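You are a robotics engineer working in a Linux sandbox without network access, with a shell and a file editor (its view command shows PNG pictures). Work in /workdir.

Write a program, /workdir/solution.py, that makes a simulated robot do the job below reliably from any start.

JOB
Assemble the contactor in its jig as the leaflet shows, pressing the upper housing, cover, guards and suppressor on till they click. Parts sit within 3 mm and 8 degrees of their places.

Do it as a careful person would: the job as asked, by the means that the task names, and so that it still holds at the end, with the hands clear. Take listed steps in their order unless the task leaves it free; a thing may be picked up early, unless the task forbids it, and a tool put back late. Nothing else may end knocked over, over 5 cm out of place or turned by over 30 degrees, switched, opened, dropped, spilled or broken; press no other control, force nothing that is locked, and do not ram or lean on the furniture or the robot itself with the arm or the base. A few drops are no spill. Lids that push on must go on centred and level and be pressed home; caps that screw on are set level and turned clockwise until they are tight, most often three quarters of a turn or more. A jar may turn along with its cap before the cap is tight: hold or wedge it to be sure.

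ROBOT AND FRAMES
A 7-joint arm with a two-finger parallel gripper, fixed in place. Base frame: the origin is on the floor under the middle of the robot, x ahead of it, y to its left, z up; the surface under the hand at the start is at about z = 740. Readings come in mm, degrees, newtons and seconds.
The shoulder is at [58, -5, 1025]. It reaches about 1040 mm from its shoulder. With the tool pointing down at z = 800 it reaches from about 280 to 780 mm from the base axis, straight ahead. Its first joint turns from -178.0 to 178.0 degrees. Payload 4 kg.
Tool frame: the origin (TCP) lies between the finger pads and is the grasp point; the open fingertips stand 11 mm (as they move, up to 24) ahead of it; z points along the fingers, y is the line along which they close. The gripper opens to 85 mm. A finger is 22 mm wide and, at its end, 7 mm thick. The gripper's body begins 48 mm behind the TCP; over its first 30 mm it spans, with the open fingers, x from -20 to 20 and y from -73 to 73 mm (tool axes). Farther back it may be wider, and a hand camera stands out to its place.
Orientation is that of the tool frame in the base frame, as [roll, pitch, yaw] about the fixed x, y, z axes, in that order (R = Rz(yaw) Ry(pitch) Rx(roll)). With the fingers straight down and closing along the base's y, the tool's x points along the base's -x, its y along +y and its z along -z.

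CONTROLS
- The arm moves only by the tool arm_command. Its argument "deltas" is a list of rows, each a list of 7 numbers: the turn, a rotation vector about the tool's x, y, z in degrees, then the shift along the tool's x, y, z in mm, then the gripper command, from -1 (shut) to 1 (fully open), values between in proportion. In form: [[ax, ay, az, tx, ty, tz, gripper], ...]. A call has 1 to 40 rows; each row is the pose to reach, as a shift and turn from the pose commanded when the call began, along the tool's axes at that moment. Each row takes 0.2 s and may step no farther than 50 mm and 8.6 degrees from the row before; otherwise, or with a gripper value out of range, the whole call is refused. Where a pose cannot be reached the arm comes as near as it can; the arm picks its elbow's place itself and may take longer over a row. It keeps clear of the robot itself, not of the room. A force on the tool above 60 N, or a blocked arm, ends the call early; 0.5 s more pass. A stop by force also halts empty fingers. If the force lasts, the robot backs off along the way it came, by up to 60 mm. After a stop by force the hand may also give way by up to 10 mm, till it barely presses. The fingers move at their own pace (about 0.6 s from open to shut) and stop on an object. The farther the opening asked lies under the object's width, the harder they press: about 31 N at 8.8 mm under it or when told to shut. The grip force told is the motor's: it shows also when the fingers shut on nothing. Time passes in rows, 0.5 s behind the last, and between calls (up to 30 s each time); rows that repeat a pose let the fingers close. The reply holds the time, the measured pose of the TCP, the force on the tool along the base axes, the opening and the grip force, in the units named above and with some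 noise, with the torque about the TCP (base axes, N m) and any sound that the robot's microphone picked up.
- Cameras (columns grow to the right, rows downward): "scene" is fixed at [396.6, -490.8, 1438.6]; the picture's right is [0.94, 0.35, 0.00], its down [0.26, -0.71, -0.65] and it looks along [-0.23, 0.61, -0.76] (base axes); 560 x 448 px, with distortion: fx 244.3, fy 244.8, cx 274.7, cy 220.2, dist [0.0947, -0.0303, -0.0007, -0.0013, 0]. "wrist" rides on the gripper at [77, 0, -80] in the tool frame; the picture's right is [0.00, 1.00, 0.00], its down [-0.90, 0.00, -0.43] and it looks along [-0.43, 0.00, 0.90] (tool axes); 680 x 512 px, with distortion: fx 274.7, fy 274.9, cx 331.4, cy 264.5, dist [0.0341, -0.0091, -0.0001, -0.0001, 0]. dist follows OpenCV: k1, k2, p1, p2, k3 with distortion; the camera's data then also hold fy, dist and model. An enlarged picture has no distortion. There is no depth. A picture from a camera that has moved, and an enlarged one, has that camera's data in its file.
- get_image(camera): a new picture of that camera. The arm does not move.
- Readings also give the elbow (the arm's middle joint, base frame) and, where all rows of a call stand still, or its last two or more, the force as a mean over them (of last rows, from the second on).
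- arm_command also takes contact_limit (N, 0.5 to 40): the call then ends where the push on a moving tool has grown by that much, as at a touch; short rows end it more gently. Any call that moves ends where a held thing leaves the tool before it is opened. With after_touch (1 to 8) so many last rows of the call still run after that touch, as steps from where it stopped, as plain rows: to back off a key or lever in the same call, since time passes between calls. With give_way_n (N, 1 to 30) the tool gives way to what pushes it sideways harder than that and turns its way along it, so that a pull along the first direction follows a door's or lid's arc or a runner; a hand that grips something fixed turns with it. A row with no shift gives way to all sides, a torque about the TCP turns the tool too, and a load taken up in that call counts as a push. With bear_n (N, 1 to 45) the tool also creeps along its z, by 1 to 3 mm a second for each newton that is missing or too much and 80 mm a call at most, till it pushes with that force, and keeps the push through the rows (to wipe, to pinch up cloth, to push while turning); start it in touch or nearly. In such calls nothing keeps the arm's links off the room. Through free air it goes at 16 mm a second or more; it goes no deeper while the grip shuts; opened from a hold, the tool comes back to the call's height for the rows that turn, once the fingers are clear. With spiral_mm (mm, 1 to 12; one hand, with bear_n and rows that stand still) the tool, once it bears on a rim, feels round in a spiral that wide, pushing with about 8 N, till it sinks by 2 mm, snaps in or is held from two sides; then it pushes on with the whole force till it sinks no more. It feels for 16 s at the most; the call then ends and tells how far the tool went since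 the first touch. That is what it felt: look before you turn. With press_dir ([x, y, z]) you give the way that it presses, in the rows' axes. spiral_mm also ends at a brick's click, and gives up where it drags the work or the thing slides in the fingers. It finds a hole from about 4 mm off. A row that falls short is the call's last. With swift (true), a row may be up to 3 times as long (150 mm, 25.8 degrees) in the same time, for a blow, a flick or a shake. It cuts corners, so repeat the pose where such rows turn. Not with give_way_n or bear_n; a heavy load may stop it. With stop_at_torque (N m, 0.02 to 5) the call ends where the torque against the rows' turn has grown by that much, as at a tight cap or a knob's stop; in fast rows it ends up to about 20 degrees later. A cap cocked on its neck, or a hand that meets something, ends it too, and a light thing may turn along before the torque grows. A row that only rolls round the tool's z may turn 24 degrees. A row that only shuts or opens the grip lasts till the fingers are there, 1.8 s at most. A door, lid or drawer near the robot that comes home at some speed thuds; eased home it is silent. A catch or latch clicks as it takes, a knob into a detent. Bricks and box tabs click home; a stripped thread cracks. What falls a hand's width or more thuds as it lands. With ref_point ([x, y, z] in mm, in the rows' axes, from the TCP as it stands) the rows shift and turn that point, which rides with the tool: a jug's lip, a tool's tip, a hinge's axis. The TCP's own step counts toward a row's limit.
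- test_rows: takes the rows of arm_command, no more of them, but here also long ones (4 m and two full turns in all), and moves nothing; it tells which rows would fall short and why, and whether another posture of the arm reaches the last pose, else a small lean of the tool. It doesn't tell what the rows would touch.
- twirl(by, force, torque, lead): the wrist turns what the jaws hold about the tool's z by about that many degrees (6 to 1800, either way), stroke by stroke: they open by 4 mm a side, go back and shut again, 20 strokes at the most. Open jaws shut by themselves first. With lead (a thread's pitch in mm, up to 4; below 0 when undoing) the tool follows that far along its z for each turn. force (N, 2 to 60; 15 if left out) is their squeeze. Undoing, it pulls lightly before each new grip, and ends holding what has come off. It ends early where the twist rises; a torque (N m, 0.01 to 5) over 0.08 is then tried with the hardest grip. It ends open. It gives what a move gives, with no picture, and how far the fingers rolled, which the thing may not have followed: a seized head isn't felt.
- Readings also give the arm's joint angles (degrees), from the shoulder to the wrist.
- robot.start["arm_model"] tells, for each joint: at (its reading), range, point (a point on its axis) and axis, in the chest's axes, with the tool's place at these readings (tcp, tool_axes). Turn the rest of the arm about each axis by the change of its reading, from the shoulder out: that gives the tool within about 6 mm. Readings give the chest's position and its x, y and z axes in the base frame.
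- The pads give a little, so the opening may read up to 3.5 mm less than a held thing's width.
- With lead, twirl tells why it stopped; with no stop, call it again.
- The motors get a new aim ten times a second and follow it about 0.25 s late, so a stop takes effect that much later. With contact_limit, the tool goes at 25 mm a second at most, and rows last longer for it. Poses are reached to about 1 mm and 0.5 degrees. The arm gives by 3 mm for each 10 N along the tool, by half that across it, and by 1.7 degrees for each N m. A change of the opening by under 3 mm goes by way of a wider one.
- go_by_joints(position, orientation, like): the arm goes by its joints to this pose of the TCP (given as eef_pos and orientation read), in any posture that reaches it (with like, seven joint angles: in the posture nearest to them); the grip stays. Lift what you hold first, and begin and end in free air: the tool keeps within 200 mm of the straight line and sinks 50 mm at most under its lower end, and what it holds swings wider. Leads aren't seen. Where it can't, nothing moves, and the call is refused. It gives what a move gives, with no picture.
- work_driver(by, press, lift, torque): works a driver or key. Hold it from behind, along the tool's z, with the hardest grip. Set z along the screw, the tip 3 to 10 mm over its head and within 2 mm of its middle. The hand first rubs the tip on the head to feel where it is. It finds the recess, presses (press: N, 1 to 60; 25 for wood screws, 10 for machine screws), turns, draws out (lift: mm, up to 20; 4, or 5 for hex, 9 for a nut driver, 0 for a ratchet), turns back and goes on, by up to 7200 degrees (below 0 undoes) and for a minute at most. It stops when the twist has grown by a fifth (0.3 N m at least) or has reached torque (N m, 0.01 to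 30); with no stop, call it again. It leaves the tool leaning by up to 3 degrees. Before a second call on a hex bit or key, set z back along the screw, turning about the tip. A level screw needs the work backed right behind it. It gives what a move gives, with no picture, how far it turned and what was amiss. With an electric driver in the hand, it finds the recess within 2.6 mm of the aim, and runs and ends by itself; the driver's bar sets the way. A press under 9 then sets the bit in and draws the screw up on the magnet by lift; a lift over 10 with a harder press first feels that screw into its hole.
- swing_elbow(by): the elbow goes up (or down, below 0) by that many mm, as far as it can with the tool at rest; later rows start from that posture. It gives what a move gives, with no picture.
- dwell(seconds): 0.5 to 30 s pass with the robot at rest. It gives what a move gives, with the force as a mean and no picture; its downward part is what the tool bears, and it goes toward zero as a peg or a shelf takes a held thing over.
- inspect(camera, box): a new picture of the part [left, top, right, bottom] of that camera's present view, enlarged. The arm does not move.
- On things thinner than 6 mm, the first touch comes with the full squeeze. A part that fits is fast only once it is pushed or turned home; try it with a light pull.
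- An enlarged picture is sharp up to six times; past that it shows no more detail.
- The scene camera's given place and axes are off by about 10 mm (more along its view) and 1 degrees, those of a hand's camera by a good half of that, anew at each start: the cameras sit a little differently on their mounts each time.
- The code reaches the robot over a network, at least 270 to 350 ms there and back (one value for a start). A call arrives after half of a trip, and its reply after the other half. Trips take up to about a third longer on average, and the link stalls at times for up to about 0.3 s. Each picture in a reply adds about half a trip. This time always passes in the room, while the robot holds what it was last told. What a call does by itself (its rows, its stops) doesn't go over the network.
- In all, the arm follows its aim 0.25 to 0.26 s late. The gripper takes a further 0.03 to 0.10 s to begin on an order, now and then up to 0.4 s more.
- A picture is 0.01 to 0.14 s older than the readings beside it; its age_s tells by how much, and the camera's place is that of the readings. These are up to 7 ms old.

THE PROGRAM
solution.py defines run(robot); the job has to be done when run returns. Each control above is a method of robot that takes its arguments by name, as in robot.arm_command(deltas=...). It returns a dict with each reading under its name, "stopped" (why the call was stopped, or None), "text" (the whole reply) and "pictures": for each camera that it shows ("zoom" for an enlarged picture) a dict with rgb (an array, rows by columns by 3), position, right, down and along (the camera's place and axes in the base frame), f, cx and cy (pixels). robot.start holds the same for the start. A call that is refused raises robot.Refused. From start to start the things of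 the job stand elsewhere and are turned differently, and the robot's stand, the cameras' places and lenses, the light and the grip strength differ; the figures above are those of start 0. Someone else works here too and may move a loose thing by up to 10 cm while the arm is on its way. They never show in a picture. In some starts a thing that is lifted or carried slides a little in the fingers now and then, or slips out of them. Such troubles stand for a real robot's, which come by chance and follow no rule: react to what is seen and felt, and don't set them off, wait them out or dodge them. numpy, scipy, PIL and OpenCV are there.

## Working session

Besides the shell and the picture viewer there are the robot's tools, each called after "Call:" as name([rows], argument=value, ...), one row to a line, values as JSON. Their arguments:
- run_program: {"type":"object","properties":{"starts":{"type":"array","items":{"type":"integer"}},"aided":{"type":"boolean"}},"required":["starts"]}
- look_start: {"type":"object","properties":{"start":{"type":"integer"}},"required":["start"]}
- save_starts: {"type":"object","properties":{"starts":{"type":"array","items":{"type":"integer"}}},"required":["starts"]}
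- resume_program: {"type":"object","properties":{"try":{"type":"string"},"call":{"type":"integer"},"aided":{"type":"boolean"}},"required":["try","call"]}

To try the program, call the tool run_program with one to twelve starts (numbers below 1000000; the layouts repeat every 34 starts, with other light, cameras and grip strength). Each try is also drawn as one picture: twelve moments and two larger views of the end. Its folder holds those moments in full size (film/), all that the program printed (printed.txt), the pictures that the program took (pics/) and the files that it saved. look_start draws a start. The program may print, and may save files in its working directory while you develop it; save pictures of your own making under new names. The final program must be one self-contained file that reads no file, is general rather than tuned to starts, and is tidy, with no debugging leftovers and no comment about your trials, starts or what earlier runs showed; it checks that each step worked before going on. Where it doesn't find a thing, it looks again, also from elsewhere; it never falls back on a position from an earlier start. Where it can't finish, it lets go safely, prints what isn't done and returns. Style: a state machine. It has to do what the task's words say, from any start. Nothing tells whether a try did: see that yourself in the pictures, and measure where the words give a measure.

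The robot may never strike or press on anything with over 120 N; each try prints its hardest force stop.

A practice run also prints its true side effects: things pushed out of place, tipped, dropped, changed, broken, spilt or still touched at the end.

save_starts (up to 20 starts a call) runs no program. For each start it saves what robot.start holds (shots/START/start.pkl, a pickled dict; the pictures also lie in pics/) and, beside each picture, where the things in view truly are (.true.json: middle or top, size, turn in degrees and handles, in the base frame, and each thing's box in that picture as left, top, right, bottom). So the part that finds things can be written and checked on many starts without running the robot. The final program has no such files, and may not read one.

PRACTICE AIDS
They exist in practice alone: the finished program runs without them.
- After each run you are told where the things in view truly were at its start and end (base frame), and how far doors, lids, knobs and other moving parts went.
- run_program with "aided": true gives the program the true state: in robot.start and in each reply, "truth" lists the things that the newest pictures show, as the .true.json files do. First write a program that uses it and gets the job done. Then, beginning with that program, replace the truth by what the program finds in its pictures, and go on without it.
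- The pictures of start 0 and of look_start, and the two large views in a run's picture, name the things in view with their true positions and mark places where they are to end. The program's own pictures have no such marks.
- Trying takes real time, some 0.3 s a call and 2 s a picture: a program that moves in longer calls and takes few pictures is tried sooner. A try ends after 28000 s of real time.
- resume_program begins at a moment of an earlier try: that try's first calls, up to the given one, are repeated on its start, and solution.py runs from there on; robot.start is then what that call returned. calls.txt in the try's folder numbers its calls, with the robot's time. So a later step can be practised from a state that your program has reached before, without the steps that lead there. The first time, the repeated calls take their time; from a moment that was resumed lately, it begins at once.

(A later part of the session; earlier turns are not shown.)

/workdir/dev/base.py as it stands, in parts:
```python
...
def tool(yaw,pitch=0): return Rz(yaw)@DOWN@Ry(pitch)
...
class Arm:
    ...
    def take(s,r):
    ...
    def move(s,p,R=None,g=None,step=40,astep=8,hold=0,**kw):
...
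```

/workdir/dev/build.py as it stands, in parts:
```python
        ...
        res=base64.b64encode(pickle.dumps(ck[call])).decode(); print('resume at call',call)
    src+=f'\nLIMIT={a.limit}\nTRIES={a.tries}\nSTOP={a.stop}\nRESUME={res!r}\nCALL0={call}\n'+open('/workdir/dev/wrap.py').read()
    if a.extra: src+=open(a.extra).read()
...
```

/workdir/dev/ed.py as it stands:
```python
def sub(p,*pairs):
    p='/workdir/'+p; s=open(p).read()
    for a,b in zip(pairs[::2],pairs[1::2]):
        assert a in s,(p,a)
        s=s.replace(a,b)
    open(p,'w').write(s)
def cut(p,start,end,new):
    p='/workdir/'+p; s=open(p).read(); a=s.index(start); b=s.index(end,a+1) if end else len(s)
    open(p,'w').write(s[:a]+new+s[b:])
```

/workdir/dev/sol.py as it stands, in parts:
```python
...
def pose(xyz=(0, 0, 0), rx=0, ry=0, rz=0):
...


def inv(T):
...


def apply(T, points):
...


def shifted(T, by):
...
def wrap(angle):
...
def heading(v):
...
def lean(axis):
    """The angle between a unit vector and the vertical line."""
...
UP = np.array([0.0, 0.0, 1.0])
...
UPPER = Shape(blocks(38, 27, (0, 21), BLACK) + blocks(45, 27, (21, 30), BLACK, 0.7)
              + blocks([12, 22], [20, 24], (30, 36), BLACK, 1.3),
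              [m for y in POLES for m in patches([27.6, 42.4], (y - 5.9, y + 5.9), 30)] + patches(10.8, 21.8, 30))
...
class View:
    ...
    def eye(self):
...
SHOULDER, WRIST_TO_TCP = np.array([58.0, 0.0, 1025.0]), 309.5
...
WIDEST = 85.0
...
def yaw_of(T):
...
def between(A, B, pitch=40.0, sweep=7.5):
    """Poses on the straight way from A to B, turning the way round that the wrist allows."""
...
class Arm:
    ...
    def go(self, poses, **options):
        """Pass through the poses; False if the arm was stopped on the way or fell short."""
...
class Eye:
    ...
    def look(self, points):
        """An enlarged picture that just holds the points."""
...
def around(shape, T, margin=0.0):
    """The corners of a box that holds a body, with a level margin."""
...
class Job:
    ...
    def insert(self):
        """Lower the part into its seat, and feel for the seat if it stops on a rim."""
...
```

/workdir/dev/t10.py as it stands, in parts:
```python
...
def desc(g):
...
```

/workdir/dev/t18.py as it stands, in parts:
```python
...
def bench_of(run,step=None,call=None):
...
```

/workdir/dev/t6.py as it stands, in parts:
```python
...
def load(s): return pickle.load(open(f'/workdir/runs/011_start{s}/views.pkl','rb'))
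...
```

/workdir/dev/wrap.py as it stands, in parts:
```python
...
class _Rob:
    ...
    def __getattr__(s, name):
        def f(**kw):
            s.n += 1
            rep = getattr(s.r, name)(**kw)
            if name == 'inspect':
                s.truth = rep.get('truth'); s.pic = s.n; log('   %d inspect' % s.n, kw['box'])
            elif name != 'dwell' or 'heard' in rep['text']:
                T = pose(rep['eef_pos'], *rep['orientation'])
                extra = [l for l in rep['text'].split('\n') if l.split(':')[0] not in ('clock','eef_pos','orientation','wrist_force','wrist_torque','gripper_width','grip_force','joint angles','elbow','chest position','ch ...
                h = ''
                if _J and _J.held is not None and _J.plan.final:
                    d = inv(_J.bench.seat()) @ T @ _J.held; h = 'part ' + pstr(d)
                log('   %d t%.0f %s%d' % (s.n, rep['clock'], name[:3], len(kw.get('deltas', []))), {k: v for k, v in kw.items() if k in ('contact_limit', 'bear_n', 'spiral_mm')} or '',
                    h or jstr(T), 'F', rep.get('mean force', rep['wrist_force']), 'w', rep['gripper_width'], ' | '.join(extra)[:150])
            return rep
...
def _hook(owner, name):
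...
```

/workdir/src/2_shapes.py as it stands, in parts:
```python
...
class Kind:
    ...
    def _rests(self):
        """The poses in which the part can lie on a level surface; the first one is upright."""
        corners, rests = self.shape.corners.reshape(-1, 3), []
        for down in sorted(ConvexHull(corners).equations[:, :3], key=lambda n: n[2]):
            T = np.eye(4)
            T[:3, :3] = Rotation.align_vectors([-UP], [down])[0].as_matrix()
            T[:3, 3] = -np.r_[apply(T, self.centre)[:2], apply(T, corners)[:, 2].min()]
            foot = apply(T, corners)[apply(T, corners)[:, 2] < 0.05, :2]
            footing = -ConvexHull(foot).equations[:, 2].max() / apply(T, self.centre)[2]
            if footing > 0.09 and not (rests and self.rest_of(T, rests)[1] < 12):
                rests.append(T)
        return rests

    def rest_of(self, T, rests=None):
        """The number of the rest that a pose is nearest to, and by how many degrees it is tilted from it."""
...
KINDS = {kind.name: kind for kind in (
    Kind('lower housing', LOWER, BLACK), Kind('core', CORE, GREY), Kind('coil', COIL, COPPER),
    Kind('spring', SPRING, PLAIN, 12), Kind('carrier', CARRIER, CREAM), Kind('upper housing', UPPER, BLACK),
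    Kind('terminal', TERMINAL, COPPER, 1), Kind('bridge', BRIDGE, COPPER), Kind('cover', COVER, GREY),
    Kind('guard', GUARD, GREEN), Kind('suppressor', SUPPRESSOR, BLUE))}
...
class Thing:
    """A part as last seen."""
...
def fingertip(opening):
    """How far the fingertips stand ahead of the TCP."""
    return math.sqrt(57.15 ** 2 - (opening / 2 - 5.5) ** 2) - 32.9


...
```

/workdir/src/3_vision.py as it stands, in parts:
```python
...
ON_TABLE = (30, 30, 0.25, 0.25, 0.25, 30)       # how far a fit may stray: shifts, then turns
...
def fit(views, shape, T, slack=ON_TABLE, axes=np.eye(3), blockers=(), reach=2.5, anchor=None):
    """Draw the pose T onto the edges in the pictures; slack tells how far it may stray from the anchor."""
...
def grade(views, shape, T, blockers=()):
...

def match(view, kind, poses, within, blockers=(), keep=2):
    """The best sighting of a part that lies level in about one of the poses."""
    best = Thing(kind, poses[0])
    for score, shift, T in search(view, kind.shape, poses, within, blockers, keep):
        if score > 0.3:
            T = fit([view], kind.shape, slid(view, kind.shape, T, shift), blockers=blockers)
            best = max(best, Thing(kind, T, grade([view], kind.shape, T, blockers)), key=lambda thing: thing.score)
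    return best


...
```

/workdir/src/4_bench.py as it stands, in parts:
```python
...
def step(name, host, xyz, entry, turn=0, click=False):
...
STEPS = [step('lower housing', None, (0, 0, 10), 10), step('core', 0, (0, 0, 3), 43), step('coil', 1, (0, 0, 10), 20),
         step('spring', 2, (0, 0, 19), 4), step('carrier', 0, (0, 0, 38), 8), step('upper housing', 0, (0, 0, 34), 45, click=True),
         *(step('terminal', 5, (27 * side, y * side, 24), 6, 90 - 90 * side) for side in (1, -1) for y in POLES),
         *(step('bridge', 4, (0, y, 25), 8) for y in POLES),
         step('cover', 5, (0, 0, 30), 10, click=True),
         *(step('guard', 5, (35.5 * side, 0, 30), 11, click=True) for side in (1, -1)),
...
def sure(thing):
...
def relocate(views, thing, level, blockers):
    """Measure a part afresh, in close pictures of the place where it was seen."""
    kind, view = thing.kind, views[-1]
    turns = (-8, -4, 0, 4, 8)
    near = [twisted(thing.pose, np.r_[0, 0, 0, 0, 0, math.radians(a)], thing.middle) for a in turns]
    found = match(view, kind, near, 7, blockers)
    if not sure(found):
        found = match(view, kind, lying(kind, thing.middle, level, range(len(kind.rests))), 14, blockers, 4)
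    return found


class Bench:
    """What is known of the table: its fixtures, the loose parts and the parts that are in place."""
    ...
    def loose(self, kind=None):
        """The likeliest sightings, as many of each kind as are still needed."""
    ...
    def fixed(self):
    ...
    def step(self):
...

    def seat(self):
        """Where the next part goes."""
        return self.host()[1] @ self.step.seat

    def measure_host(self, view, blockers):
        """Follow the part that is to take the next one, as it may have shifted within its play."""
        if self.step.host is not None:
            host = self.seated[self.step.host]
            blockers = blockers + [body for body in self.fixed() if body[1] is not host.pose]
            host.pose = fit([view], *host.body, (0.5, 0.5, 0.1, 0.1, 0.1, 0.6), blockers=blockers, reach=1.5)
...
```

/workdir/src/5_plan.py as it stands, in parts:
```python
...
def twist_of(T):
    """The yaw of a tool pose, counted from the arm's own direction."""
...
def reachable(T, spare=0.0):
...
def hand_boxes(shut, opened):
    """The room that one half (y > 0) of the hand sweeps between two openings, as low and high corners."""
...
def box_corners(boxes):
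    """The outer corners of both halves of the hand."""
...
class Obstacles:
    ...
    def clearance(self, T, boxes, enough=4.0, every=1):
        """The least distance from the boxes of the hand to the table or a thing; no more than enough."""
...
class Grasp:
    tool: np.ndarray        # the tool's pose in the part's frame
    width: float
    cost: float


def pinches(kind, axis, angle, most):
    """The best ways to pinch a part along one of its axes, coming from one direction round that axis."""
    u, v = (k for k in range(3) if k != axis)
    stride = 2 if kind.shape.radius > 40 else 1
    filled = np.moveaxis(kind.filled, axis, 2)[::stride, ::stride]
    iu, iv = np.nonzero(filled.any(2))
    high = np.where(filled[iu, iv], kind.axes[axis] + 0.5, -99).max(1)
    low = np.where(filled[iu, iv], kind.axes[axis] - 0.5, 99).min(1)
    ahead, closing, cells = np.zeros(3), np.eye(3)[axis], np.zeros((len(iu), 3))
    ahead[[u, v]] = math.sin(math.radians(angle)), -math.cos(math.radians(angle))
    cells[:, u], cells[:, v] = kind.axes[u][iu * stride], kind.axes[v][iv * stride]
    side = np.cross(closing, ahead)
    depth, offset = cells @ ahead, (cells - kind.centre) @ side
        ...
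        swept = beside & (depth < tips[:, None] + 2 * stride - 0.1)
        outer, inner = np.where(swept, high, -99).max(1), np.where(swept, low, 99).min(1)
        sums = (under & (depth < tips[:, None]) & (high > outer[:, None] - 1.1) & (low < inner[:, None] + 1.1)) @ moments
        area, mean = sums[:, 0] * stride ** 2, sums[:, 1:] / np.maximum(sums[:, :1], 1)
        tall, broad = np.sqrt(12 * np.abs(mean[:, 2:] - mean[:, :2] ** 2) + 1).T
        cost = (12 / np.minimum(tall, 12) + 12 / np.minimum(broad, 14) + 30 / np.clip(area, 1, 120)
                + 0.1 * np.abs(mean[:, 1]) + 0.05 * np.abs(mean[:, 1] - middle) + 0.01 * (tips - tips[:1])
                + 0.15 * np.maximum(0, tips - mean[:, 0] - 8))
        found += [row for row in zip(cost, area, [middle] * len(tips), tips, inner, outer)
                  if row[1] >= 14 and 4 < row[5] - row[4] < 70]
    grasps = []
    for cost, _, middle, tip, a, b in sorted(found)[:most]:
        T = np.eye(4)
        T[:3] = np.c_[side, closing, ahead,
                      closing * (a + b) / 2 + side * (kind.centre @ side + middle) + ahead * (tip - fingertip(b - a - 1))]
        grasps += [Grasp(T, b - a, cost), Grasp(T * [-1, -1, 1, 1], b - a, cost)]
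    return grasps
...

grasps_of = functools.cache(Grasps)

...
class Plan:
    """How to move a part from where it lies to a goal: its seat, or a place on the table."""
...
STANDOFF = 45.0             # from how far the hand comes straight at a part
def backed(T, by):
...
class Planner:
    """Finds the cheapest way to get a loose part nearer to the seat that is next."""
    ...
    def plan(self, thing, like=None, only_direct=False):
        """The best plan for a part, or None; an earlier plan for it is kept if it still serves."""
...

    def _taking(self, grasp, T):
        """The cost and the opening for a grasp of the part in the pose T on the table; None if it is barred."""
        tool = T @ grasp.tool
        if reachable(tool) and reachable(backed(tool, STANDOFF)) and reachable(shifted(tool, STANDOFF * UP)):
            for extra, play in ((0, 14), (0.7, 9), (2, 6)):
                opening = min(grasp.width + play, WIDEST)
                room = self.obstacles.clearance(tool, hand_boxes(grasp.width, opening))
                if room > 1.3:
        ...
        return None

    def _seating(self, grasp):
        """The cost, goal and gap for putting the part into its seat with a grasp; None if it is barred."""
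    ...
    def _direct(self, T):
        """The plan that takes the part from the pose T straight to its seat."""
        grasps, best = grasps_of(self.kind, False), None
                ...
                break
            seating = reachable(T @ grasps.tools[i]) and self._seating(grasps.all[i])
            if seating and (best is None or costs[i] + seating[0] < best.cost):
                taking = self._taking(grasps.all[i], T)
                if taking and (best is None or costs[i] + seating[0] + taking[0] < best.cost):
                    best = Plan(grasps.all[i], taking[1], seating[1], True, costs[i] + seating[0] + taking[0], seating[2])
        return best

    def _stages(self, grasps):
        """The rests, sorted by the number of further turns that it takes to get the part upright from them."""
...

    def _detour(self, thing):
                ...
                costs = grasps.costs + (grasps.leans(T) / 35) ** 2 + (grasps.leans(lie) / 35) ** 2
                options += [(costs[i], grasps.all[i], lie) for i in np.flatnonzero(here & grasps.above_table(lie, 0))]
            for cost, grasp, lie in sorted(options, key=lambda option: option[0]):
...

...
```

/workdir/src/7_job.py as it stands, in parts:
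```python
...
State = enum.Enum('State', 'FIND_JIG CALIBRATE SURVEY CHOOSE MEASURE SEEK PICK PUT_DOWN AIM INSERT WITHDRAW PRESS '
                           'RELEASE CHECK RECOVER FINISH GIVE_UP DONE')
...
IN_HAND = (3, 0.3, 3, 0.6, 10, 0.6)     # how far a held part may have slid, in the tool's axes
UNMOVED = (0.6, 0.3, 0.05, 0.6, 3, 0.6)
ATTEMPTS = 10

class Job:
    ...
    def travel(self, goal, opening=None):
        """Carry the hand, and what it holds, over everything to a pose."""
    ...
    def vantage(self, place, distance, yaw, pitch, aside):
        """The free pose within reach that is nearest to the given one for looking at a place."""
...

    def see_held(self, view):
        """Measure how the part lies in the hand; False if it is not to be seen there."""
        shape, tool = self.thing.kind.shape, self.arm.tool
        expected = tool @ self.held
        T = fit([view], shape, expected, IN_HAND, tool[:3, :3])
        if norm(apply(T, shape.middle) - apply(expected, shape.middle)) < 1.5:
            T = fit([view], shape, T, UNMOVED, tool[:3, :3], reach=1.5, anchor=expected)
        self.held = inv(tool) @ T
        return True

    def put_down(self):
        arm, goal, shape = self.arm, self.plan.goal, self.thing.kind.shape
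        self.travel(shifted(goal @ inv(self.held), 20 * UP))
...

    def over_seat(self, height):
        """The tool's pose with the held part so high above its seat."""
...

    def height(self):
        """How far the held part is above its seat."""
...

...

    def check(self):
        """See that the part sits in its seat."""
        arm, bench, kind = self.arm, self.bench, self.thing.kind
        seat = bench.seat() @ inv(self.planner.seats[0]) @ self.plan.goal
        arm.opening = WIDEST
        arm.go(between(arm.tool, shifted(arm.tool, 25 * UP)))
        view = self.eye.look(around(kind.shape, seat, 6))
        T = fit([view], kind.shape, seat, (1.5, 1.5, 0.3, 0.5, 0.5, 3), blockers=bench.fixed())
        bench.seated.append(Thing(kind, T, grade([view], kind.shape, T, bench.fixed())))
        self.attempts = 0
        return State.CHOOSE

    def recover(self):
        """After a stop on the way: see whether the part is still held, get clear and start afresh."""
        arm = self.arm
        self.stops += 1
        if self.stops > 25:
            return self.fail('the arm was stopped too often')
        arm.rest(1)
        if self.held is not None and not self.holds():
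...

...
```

View /tmp/m.png

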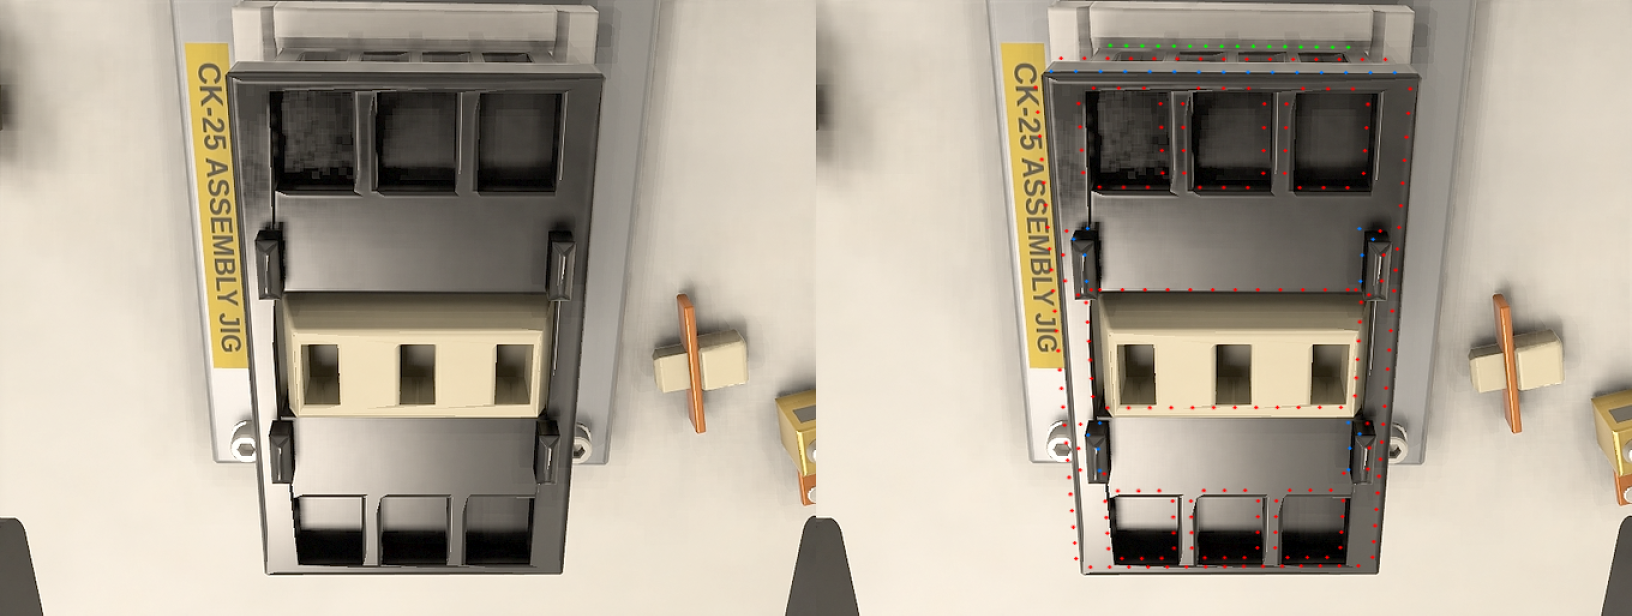

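```bash
cd /workdir && cat dev/t10.py; python - <<'E'
import json
t=json.load(open('/workdir/shots/0/pics/000_scene.true.json')); print([k for k in t]); 
for q in t['things']: print({k:v for k,v in q.items() if k!='box'}) if q['name'] in('upper housing','lower housing','arc cover') else 0
E
```

```text
from lib import *
def desc(g):
    T=g.tool; tip=apply(T,(0,0,fingertip(g.width)))
    return 'close %s w%.0f ahead %s cam %s tip %s c%.1f'%('xyz'[np.abs(T[:3,1]).argmax()],g.width,T[:3,2],np.round(T[:3,0]).astype(int),tip,g.cost)
if __name__=='__main__':
  b=Bench(pose((595,173,740),rz=-90))
  for st in STEPS:
    t=time.time(); G=grasps_of(st.kind,False); t1=time.time()-t
    th=Thing(st.kind,pose((480,50,740),rz=20),.8); b.sighted=[th]
    t=time.time(); p=Planner(b).plan(th)
    print(st.kind.name,len(G.all),'%.1f %.1fs'%(t1,time.time()-t),p and (desc(p.grasp),p.final,'gap',p.gap,'cost %.1f'%p.cost,'tcp in jig',apply(inv(b.jig)@p.goal@p.grasp.tool,(0,0,0))))
    b.seated.append(Thing(st.kind,b.seat()))
['time_s', 'things']
{'name': 'lower housing', 'centre': [681.0, 383.0, 763.0], 'size': [76.0, 54.0, 46.0], 'yaw': -169.0, 'tilt': 0, 'foot_top_z': [740.0, 786.0]}
{'name': 'upper housing', 'centre': [447.0, 288.0, 758.0], 'size': [90.0, 54.0, 36.0], 'yaw': 86.0, 'tilt': 0, 'foot_top_z': [740.0, 776.0]}
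{'name': 'arc cover', 'centre': [659.0, 279.0, 755.0], 'size': [50.0, 54.0, 30.0], 'yaw': -132.0, 'tilt': 0, 'foot_top_z': [740.0, 770.0]}
```

```bash
cd /workdir && python - <<'E'
import sys; sys.path.insert(0,'dev')
from ed import *
sub('src/2_shapes.py','return math.sqrt(57.15 ** 2','return np.sqrt(57.15 ** 2')
sub('src/4_bench.py',"step('carrier', 0, (0, 0, 38), 8), step('upper housing', 0, (0, 0, 34), 45, click=True),","step('carrier', 0, (0, 0, 38.5), 8),\n         step('upper housing', 0, (0, 0, 36), 43, click=True),")
cut('src/5_plan.py','        found += [row for row in zip(','grasps_of =','''        rows = np.c_[cost, np.full(len(tips), middle), tips, inner, outer]
        found.append(rows[(area >= 14) & (outer - inner > 4) & (outer - inner < 70)])
    rows = np.concatenate(found)
    cost, middle, tip, a, b = rows[np.argsort(rows[:, 0])[:most]].T
    tools = np.tile(np.eye(4), (len(cost), 1, 1))
    tools[:, :3, :3] = np.c_[side, closing, ahead]
    tools[:, :3, 3] = np.c_[kind.centre @ side + middle, (a + b) / 2, tip - fingertip(b - a - 1)] @ [side, closing, ahead]
    return np.r_[tools, tools * [-1, -1, 1, 1]], np.tile(b - a, 2), np.tile(cost, 2)


class Grasps:
    """The grasps of a kind of part: those from above, or those from all round."""

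    def __init__(self, kind, all_round):
        ways = (itertools.product(range(3), [*range(0, 360, 10), *range(45, 360, 90)], [None]) if all_round
                else itertools.product(range(2), (-20, -10, 0, 10, 20), [220]))
        found = [pinches(kind, *way) for way in ways]
        if kind.shape.see_through and not all_round:
            found += [(pose(rz=a) @ tools, *rest) for a in (30, 60) for tools, *rest in found]
        self.tools, self.widths, self.costs = (np.concatenate(column) for column in zip(*found))
        self.grasp = functools.cache(lambda i: Grasp(self.tools[i], self.widths[i]))

    def leans(self, T):
        return np.degrees(np.arccos(np.clip(-self.tools[:, :3, 2] @ T[2, :3], -1, 1)))

    def above_table(self, T, level):
        """Which grasps keep the hand off the table, and not too slanted, with the part in the pose T."""
        good = self.leans(T) < 56
        for width in np.unique(self.widths[good]):
            some = np.flatnonzero(good & (self.widths == width))
            up = T[2] @ self.tools[some]
            good[some] = (up[:, :3] @ box_corners(hand_boxes(width, width + 12)).T).min(1) + up[:, 3] > level + 1.9
        return good


''')
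sub('src/5_plan.py','    width: float\n    cost: float\n\n\ndef pinches','    width: float\n\n\ndef pinches',
 '"""The best ways to pinch a part along one of its axes, coming from one direction round that axis."""','"""The best ways to pinch a part along one of its axes, coming from one direction round that axis.\n\n    They are given as the tool\'s poses in the part\'s frame, the widths and the costs.\n    """',
 'self._seating(grasps.all[i])','self._seating(grasps.grasp(i))','self._taking(grasps.all[i], T)','self._taking(grasps.grasp(i), T)','Plan(grasps.all[i], taking','Plan(grasps.grasp(i), taking',
 "options += [(costs[i], grasps.all[i], lie) for i in np.flatnonzero(here & grasps.above_table(lie, 0))]",
 "some = sorted(np.flatnonzero(here & grasps.above_table(lie, 0)), key=costs.item)\n                options += [(costs[i], grasps.grasp(i), lie) for i in some[:200] + some[200::1 + len(some) // 400]]")
sub('dev/t10.py',"c%.1f'%(","%s'%(",",tip,g.cost)",",tip,'')","len(G.all)","len(G.costs)")
E
cat > dev/t19.py <<'E'
from t18 import *
from t10 import desc
b=bench_of('021_start0'); P=Planner(b); t=b.loose(KINDS['bridge'])[0]
for k in range(3):
    t0=time.time(); p=P.plan(t); print(p and (desc(p.grasp),p.final,p.goal[:3,3],t.kind.rest_of(p.goal),'lean %.0f %.0f'%(lean((t.pose@p.grasp.tool)[:3,2]),lean((p.goal@p.grasp.tool)[:3,2])),'cost %.1f'%p.cost),'%.1fs'%(time.time()-t0))
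    if not p or p.final: break
    t.pose=p.goal
b=Bench(pose((595,173,740),rz=-90))
for st in STEPS:
  if st.kind not in [t.kind for t in b.seated]:
    t0=time.time(); G=grasps_of(st.kind,True); print(st.kind.name,len(G.costs),'%.1fs'%(time.time()-t0),Planner(b)._stages(G),'of',len(st.kind.rests))
    for r,R in enumerate(st.kind.rests):
        if r==0: continue
        t=Thing(st.kind,pose((480,50,740),rz=20)@R,.8); b.sighted=[t]; P=Planner(b); o=[]; t0=time.time()
        for k in range(5):
            p=P.plan(t)
            if not p: o.append('NONE'); break
            o.append('%s%.0f c%.0f %.0f/%.0f>%s'%('xyz'[np.abs(p.grasp.tool[:3,1]).argmax()],p.grasp.width,p.cost,lean((t.pose@p.grasp.tool)[:3,2]),lean((p.goal@p.grasp.tool)[:3,2]),'seat' if p.final else t.kind.rest_of(p.goal)[0]))
            if p.final: break
            t.pose=p.goal
        print('   ',r,R[2,:3],' | '.join(o),'%.0fs'%(time.time()-t0))
    grasps_of.cache_clear()
  b.seated.append(Thing(st.kind,b.seat()))
E
cd dev; python t19.py
```

```text
('close x w12 ahead [ 0.  1. -0.] cam [0 0 1] tip [ 0.    1.   22.16] ', False, array([424.2 , 266.81, 744.28]), (2, 0.0), 'lean 0 0', 'cost 5.0') 2.1s
('close x w12 ahead [ 0.  1. -0.] cam [0 0 1] tip [ 0.    2.   22.16] ', False, array([424.2 , 266.81, 744.28]), (2, 0.0), 'lean 0 0', 'cost 4.8') 0.4s
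('close x w12 ahead [ 0.  1. -0.] cam [0 0 1] tip [ 0.    2.   22.16] ', False, array([424.2 , 266.81, 744.28]), (2, 0.0), 'lean 0 0', 'cost 4.8') 0.4s
lower housing 38858 1.9s [0, 1, 2, 3] of 4
    1 [-0. -1.  0.] x68 c7 45/45>0 | x68 c3 0/0>seat 0s
    2 [-1.  0.  0.] y54 c8 40/50>0 | x68 c3 0/0>seat 0s
    3 [-0.  0. -1.] y54 c6 40/50>2 | y54 c7 40/50>0 | x68 c3 0/0>seat 0s
core 142890 2.4s [0, 1, 2, 3] of 4
    1 [-0. -1.  0.] x52 c6 40/50>0 | y16 c2 0/0>seat 1s
    2 [1. 0. 0.] z30 c6 45/45>1 | x52 c6 40/50>0 | y16 c2 0/0>seat 1s
    3 [-0.  0. -1.] x52 c6 45/45>1 | x52 c6 40/50>0 | y16 c2 0/0>seat 1s
coil 139022 2.1s [0, 1, 2, 3] of 4
    1 [1. 0. 0.] y38 c2 0/0>1 | y38 c2 0/0>1 | y38 c2 0/0>1 | y38 c2 0/0>1 | y38 c2 0/0>1 2s
    2 [0. 1. 0.] x34 c6 45/45>0 | y38 c2 0/0>seat 1s
    3 [-0.  0. -1.] y38 c6 40/50>1 | y38 c6 40/50>0 | y38 c2 0/0>seat 1s
spring 121900 1.5s [0, 1] of 2
    1 [1. 0. 0.] z14 c2 0/0>1 | y31 c7 45/45>0 | y31 c3 0/0>seat 11s
carrier 120478 2.1s [0, 1, 2, 3, 4, 5] of 6
    1 [0.   0.78 0.63] x20 c4 51/0>seat 0s
    2 [ 0.63 -0.78  0.  ] x20 c5 40/29>1 | x20 c5 31/20>seat 0s
    3 [0.63 0.78 0.  ] z17 c5 19/43>1 | x20 c4 51/0>seat 0s
    4 [ 0.68  0.   -0.73] y16 c5 27/54>2 | x20 c7 54/50>0 | x20 c2 0/0>seat 1s
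    5 [-0.  0. -1.] x20 c10 50/54>2 | x20 c4 43/19>1 | x20 c5 31/20>seat 1s
upper housing 37028 1.3s [0] of 3
    1 [0. 1. 0.] NONE 0s
    2 [-0.  0. -1.] NONE 0s
terminal 88472 1.1s [0, 1, 2, 3, 4] of 5
    1 [0. 1. 0.] x14 c9 50/40>0 | y11 c3 0/0>seat 1s
    2 [-0. -1.  0.] x14 c9 50/40>0 | y11 c3 0/0>seat 1s
    3 [-1.  0.  0.] y11 c3 0/0>3 | y11 c3 0/0>3 | y11 c3 0/0>3 | y11 c3 0/0>3 | y11 c3 0/0>3 1s
    4 [-0.  0. -1.] x14 c11 40/50>1 | z17 c3 0/0>1 | x14 c9 50/40>0 | y11 c3 0/0>seat 1s
bridge 75430 1.0s [0, 1, 2, 3, 4] of 5
    1 [0.52 0.   0.85] y8 c5 22/10>seat 2s
    2 [-0. -1.  0.] x12 c9 50/40>0 | y8 c3 0/0>seat 1s
    3 [ 0.7   0.   -0.72] y8 c2 4/4>3 | y8 c2 4/4>3 | y8 c2 4/4>3 | y8 c2 4/4>3 | y8 c2 4/4>3 1s
    4 [-0.  0. -1.] y8 c4 20/24>3 | y8 c2 4/4>3 | y8 c2 4/4>3 | y8 c2 4/4>3 | y8 c2 4/4>3 1s
cover 145642 3.0s [0, 1, 2, 3] of 4
    1 [1. 0. 0.] y54 c2 0/0>1 | y54 c2 0/0>1 | y54 c2 0/0>1 | y54 c2 0/0>1 | y54 c2 0/0>1 2s
    2 [0. 1. 0.] x50 c6 50/40>0 | x50 c2 0/0>seat 0s
    3 [-0.  0. -1.] x50 c6 45/45>2 | x50 c6 50/40>0 | x50 c2 0/0>seat 1s
guard 122794 2.0s [0, 1, 2, 3] of 4
    1 [1. 0. 0.] z17 c2 0/0>1 | y54 c6 40/50>0 | y54 c3 0/0>seat 1s
    2 [-0. -1.  0.] x19 c6 50/40>0 | y54 c3 0/0>seat 1s
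    3 [-0.  0. -1.] x19 c6 40/50>2 | x19 c6 40/50>0 | y54 c3 0/0>seat 2s
suppressor 124724 1.4s [0, 1, 2, 3, 4] of 5
    1 [0.   0.71 0.71] x28 c4 45/0>seat 0s
    2 [0. 1. 0.] x28 c6 40/50>0 | x28 c2 0/0>seat 0s
    3 [-1.  0.  0.] z20 c7 45/45>2 | x28 c6 45/45>0 | x28 c2 0/0>seat 2s
    4 [-0.  0. -1.] x28 c7 50/40>2 | x28 c6 45/45>0 | x28 c2 0/0>seat 1s
```

```bash
cd /workdir && python - <<'E'
import sys; sys.path.insert(0,'dev')
from ed import *
sub('src/2_shapes.py','footing > 0.09','footing > 0.05')
cut('src/5_plan.py','    def _stages(',None,'''    @functools.cached_property
    def _stages(self):
        """The rests, sorted by the number of further turns that it takes to get the part upright from them."""
        grasps = grasps_of(self.kind, True)
        fits = [[grasps.above_table(rest @ twin, 0) for twin in self.kind.twins[:2]] for rest in self.kind.rests]
        order = [0]
        for done in order:
            order += [i for i in range(len(fits)) if i not in order and any((fits[i][0] & f).any() for f in fits[done])]
        return order

    def _moves(self, T, level, rest):
        """The ways to get a part from the pose T into a rest, cheapest first: cost, grasp and new lie."""
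        grasps, moves = grasps_of(self.kind, True), []
        for twin in self.kind.twins[:2 if rest else 1]:
            lie = self.kind.rests[rest] @ twin
            costs = grasps.costs + (grasps.leans(T) / 35) ** 2 + (grasps.leans(lie) / 35) ** 2
            some = sorted(np.flatnonzero(grasps.above_table(T, level) & grasps.above_table(lie, 0)), key=costs.item)
            moves += [(costs[i], grasps.grasp(i), lie) for i in some[:200] + some[200::1 + len(some) // 400]]
        return sorted(moves, key=lambda move: move[0])

    def _detour(self, thing):
        """The plan that sets the part down where, and so that, it is easier to take."""
        clearings = self.bench.clearings(thing)
        for stage, rest in enumerate(self._stages):
            best, goals = None, {}
            for cost, grasp, lie in self._moves(thing.pose, self.bench.level, rest):
                if best and cost >= best.cost - 0.5:
                    break
                taking = self._taking(grasp, thing.pose)
                if taking and (best is None or cost + taking[0] < best.cost - 0.3):
                    if id(lie) not in goals:
                        goals[id(lie)] = self._goals(lie, stage, clearings)
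                    goal = self._putting(grasp, goals[id(lie)], stage)
                    if goal is not None:
                        best = Plan(grasp, taking[1], goal, False, cost + taking[0])
            if best:
                return best
        return None

    def _goals(self, lie, stage, clearings):
        """The poses on the table from which a part that lies so can be turned further upright."""
        goals = [pose(place, rz=yaw) @ lie for place in clearings for yaw in range(0, 360, 30)]
        onward = [move[1] for rest in self._stages[:stage] for move in self._moves(lie, 0, rest)[:24]]
        return [T for T in goals if not stage or any(self._taking(grasp, T, 15) for grasp in onward)]

    def _putting(self, grasp, goals, stage):
        """The handiest of the goals for setting the part down with a grasp."""
        for goal in sorted(goals, key=lambda T: abs(twist_of(T @ grasp.tool))):
            tool = goal @ grasp.tool
            if (reachable(tool, 15) and reachable(backed(tool, STANDOFF), 15)
                    and self.obstacles.clearance(tool, hand_boxes(grasp.width, grasp.width + 20), 1.3) >= 1.3
                    and (stage or self._direct(goal))):
                return goal
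        return None
''')
sub('src/5_plan.py','def _taking(self, grasp, T):','def _taking(self, grasp, T, spare=0):',
 'if reachable(tool) and reachable(backed(tool, STANDOFF)) and reachable(shifted(tool, STANDOFF * UP)):','if all(reachable(P, spare) for P in (tool, backed(tool, STANDOFF), shifted(tool, STANDOFF * UP))):')
sub('dev/t19.py','Planner(b)._stages(G)','Planner(b)._stages')
E
cd dev; python t19.py
```

```text
('close x w12 ahead [ 0.  1. -0.] cam [0 0 1] tip [ 0.    1.   22.16] ', False, array([428.88, 162.36, 744.28]), (2, 0.0), 'lean 0 0', 'cost 5.0') 2.5s
('close x w12 ahead [ 0.    0.77 -0.64] cam [0 1 1] tip [ 0.   -5.66 10.38] ', False, array([434.73, 272.89, 740.28]), (0, 0.0), 'lean 40 50', 'cost 9.5') 3.5s
('close x w12 ahead [ 0.  0. -1.] cam [0 1 0] tip [ 0.  -2.5 12. ] ', True, array([578.8 , 172.77, 813.37]), (0, 0.18193272959664647), 'lean 0 0', 'cost 3.3') 0.0s
lower housing 38858 1.4s [0, 1, 2, 3] of 4
    1 [-0. -1.  0.] x68 c7 45/45>0 | x68 c3 0/0>seat 0s
    2 [-1.  0.  0.] y54 c8 40/50>0 | x68 c3 0/0>seat 0s
    3 [-0.  0. -1.] y54 c6 40/50>2 | z46 c7 40/50>1 | x68 c7 50/40>0 | x68 c3 0/0>seat 1s
core 142890 2.2s [0, 1, 2, 3] of 4
    1 [-0. -1.  0.] x52 c6 40/50>0 | y16 c2 0/0>seat 1s
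    2 [1. 0. 0.] z30 c6 45/45>1 | x52 c6 40/50>0 | y16 c2 0/0>seat 2s
    3 [-0.  0. -1.] x52 c6 45/45>1 | x52 c6 40/50>0 | y16 c2 0/0>seat 2s
coil 139022 2.1s [0, 1, 2, 3] of 4
    1 [1. 0. 0.] y38 c2 0/0>1 | y38 c6 45/45>0 | y38 c2 0/0>seat 1s
    2 [0. 1. 0.] x34 c6 45/45>0 | y38 c2 0/0>seat 0s
    3 [-0.  0. -1.] y38 c6 40/50>1 | y38 c6 40/50>0 | y38 c2 0/0>seat 1s
spring 121900 1.4s [0, 1] of 2
    1 [1. 0. 0.] z14 c2 0/0>1 | y31 c7 45/45>0 | y31 c3 0/0>seat 10s
carrier 120478 2.0s [0, 1, 2, 3, 4, 5, 6] of 7
    1 [0.   0.78 0.63] x20 c4 51/0>seat 0s
    2 [ 0.63 -0.78  0.  ] x20 c5 40/29>1 | x20 c4 21/30>0 | x20 c2 0/0>seat 1s
    3 [0.63 0.78 0.  ] z17 c5 19/43>1 | x20 c4 51/0>seat 1s
    4 [-0. -1.  0.] x20 c6 45/45>0 | x20 c2 0/0>seat 0s
    5 [ 0.68  0.   -0.73] y16 c5 27/54>2 | x20 c7 54/50>0 | x20 c2 0/0>seat 1s
    6 [-0.  0. -1.] x20 c10 50/54>2 | x20 c7 54/50>0 | x20 c2 0/0>seat 1s
upper housing 37028 1.3s [0, 1, 2] of 4
    1 [0.95 0.   0.32] y54 c5 27/45>0 | y54 c3 0/0>seat 0s
    2 [0. 1. 0.] z30 c8 40/52>1 | y54 c6 52/20>seat 0s
    3 [-0.  0. -1.] NONE 0s
terminal 88472 1.0s [0, 1, 2, 3, 4] of 5
    1 [0. 1. 0.] x14 c9 50/40>0 | y11 c3 0/0>seat 1s
    2 [-0. -1.  0.] x14 c9 50/40>0 | y11 c3 0/0>seat 1s
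    3 [-1.  0.  0.] y11 c3 0/0>3 | y11 c8 40/50>0 | y11 c3 0/0>seat 2s
    4 [-0.  0. -1.] x14 c11 40/50>1 | x14 c9 40/50>0 | y11 c3 0/0>seat 2s
bridge 75430 1.0s [0, 1, 2, 3, 4] of 5
    1 [0.52 0.   0.85] y8 c5 22/10>seat 2s
    2 [-0. -1.  0.] x12 c9 50/40>0 | y8 c3 0/0>seat 1s
    3 [ 0.7   0.   -0.72] y8 c2 4/4>3 | y8 c7 56/48>1 | y8 c3 32/0>seat 2s
    4 [-0.  0. -1.] y8 c4 20/24>3 | y8 c7 56/48>1 | y8 c3 32/0>seat 2s
cover 145642 2.7s [0, 1, 2, 3] of 4
    1 [1. 0. 0.] y54 c2 0/0>1 | y54 c6 50/40>0 | x50 c2 0/0>seat 1s
    2 [0. 1. 0.] x50 c6 50/40>0 | x50 c2 0/0>seat 0s
    3 [-0.  0. -1.] x50 c6 45/45>2 | z30 c7 40/50>1 | y54 c6 50/40>0 | x50 c2 0/0>seat 2s
guard 122794 1.5s [0, 1, 2, 3] of 4
    1 [1. 0. 0.] z17 c2 0/0>1 | y54 c6 40/50>0 | y54 c3 0/0>seat 2s
    2 [-0. -1.  0.] x19 c6 50/40>0 | y54 c3 0/0>seat 1s
    3 [-0.  0. -1.] x19 c6 40/50>2 | x19 c6 40/50>0 | y54 c3 0/0>seat 3s
suppressor 124724 1.3s [0, 1, 2, 3, 4, 5] of 6
    1 [0.58 0.   0.81] y18 c4 26/10>seat 0s
    2 [0.   0.71 0.71] x28 c4 45/0>seat 0s
    3 [0. 1. 0.] x28 c6 40/50>0 | x28 c2 0/0>seat 0s
    4 [-1.  0.  0.] y18 c5 20/34>1 | y18 c3 36/0>seat 2s
    5 [-0.  0. -1.] x28 c7 50/40>3 | x28 c6 45/45>0 | x28 c2 0/0>seat 1s
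```

```bash
cd /workdir && for d in runs/011_*; do echo $d $(stat -c %y $d/solution.py | cut -c12-19) $(stat -c %y $d/views.pkl | cut -c12-19) $(stat -c %y $d/film.png | cut -c12-19) $(ls -t --time-style=+%T -l $d/pics | tail -1 | awk '{print $6}'); done; df -h /workdir | tail -1; du -sh runs
```

```text
runs/011_start0 16:23:17 16:24:54 00:00:00 00:00:00
runs/011_start1 16:23:16 16:24:49 00:00:00 00:00:00
runs/011_start10 16:23:15 16:24:51 00:00:00 00:00:00
runs/011_start5 16:23:34 16:25:03 00:00:00 00:00:00
runs/011_start6 16:23:32 16:25:06 00:00:00 00:00:00
runs/011_start9 16:23:18 16:24:55 00:00:00 00:00:00
/dev/vda        252G  2.0G   80G   3% /
519M	runs
```

```bash
cd /workdir && python - <<'E'
import sys; sys.path.insert(0,'dev')
from ed import *
sub('src/3_vision.py','def match(view, kind,','''def polish(views, kind, T, slack=ON_TABLE, axes=np.eye(3), blockers=(), tries=((1.6, 0, 0), (0, 1.6, 0))):
    """The best fit that starts from the pose T or a little to either side of it."""
    starts = [T] + [shifted(T, side * axes @ by) for by in tries for side in (-1, 1)]
    fits = [fit(views, kind.shape, start, slack, axes, blockers, anchor=T) for start in starts]
    return max((Thing(kind, T, grade(views, kind.shape, T, blockers)) for T in fits), key=lambda thing: thing.score)


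def match(view, kind,''')
sub('src/4_bench.py',"14, blockers, 4)\n    return found","14, blockers, 4)\n    return polish([view], kind, found.pose, blockers=blockers)")
cut('src/7_job.py','    def see_held(','    def put_down(','''    def see_held(self, view):
        """Measure how the part lies in the hand; False if it is not to be seen there."""
        kind, tool = self.thing.kind, self.arm.tool
        expected = tool @ self.held
        T = fit([view], kind.shape, expected, UNMOVED, tool[:3, :3], reach=2)
        unmoved = Thing(kind, T, grade([view], kind.shape, T))
        moved = polish([view], kind, expected, IN_HAND, tool[:3, :3], tries=((2, 0, 0), (0, 0, 3)))
        found = moved if moved.score > unmoved.score + 0.05 else unmoved
        self.held = inv(tool) @ found.pose
        return sure(found)

''')
cut('src/7_job.py','    def check(self):','    def recover(','''    def check(self):
        """See that the part sits in its seat, if need be from several sides."""
        arm, bench, kind = self.arm, self.bench, self.thing.kind
        seat, yaw = self.seat(), yaw_of(arm.tool)
        arm.opening = WIDEST
        arm.go(between(arm.tool, shifted(arm.tool, 25 * UP)))
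        for turn in (0, 90, -90):
            if turn:
                self.travel(self.vantage(apply(seat, kind.shape.middle), 170, yaw + turn, 0, 0))
            view = self.eye.look(around(kind.shape, seat, 6))
            found = polish([view], kind, seat, SEATED, blockers=bench.fixed(), tries=((1, 0, 0), (0, 1, 0)))
            if sure(found):
                bench.seated.append(found)
                self.attempts = 0
                return State.CHOOSE
        self.place = seat[:3, 3]
        return State.SEEK

''')
cut('src/7_job.py','    def over_seat(','    def height(','''    def seat(self):
        """Where the part in hand goes, turned as planned."""
        return self.bench.seat() @ inv(self.planner.seats[0]) @ self.plan.goal

    def over_seat(self, height):
        """The tool's pose with the held part so high above its seat."""
        return shifted(self.seat() @ inv(self.held), height * UP)

''')
sub('src/7_job.py',"ATTEMPTS = 10","SEATED = (1.5, 1.5, 0.3, 0.5, 0.5, 3)\nATTEMPTS = 10")
sub('dev/wrap.py',"'w', rep['gripper_width'],","'w', rep['gripper_width'], 'g%.0f' % rep['grip_force'],")
E
cat > dev/side.py <<'E'
@_hook(Job, 'finish')
def _(orig, s):
    for yaw in (0, 60):
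        p = s.bench.jig[:3, 3] + 60 * UP
        s.travel(s.vantage(p, 190, heading(p - SHOULDER) + 180 - yaw - 20, -25, 0), WIDEST); s.eye.look(around(UPPER, s.bench.seated[5].pose, 20))
    return orig(s)
E
python dev/build.py --tries 5 --limit 5000 --extra dev/side.py
```

```text
1759 lines
```

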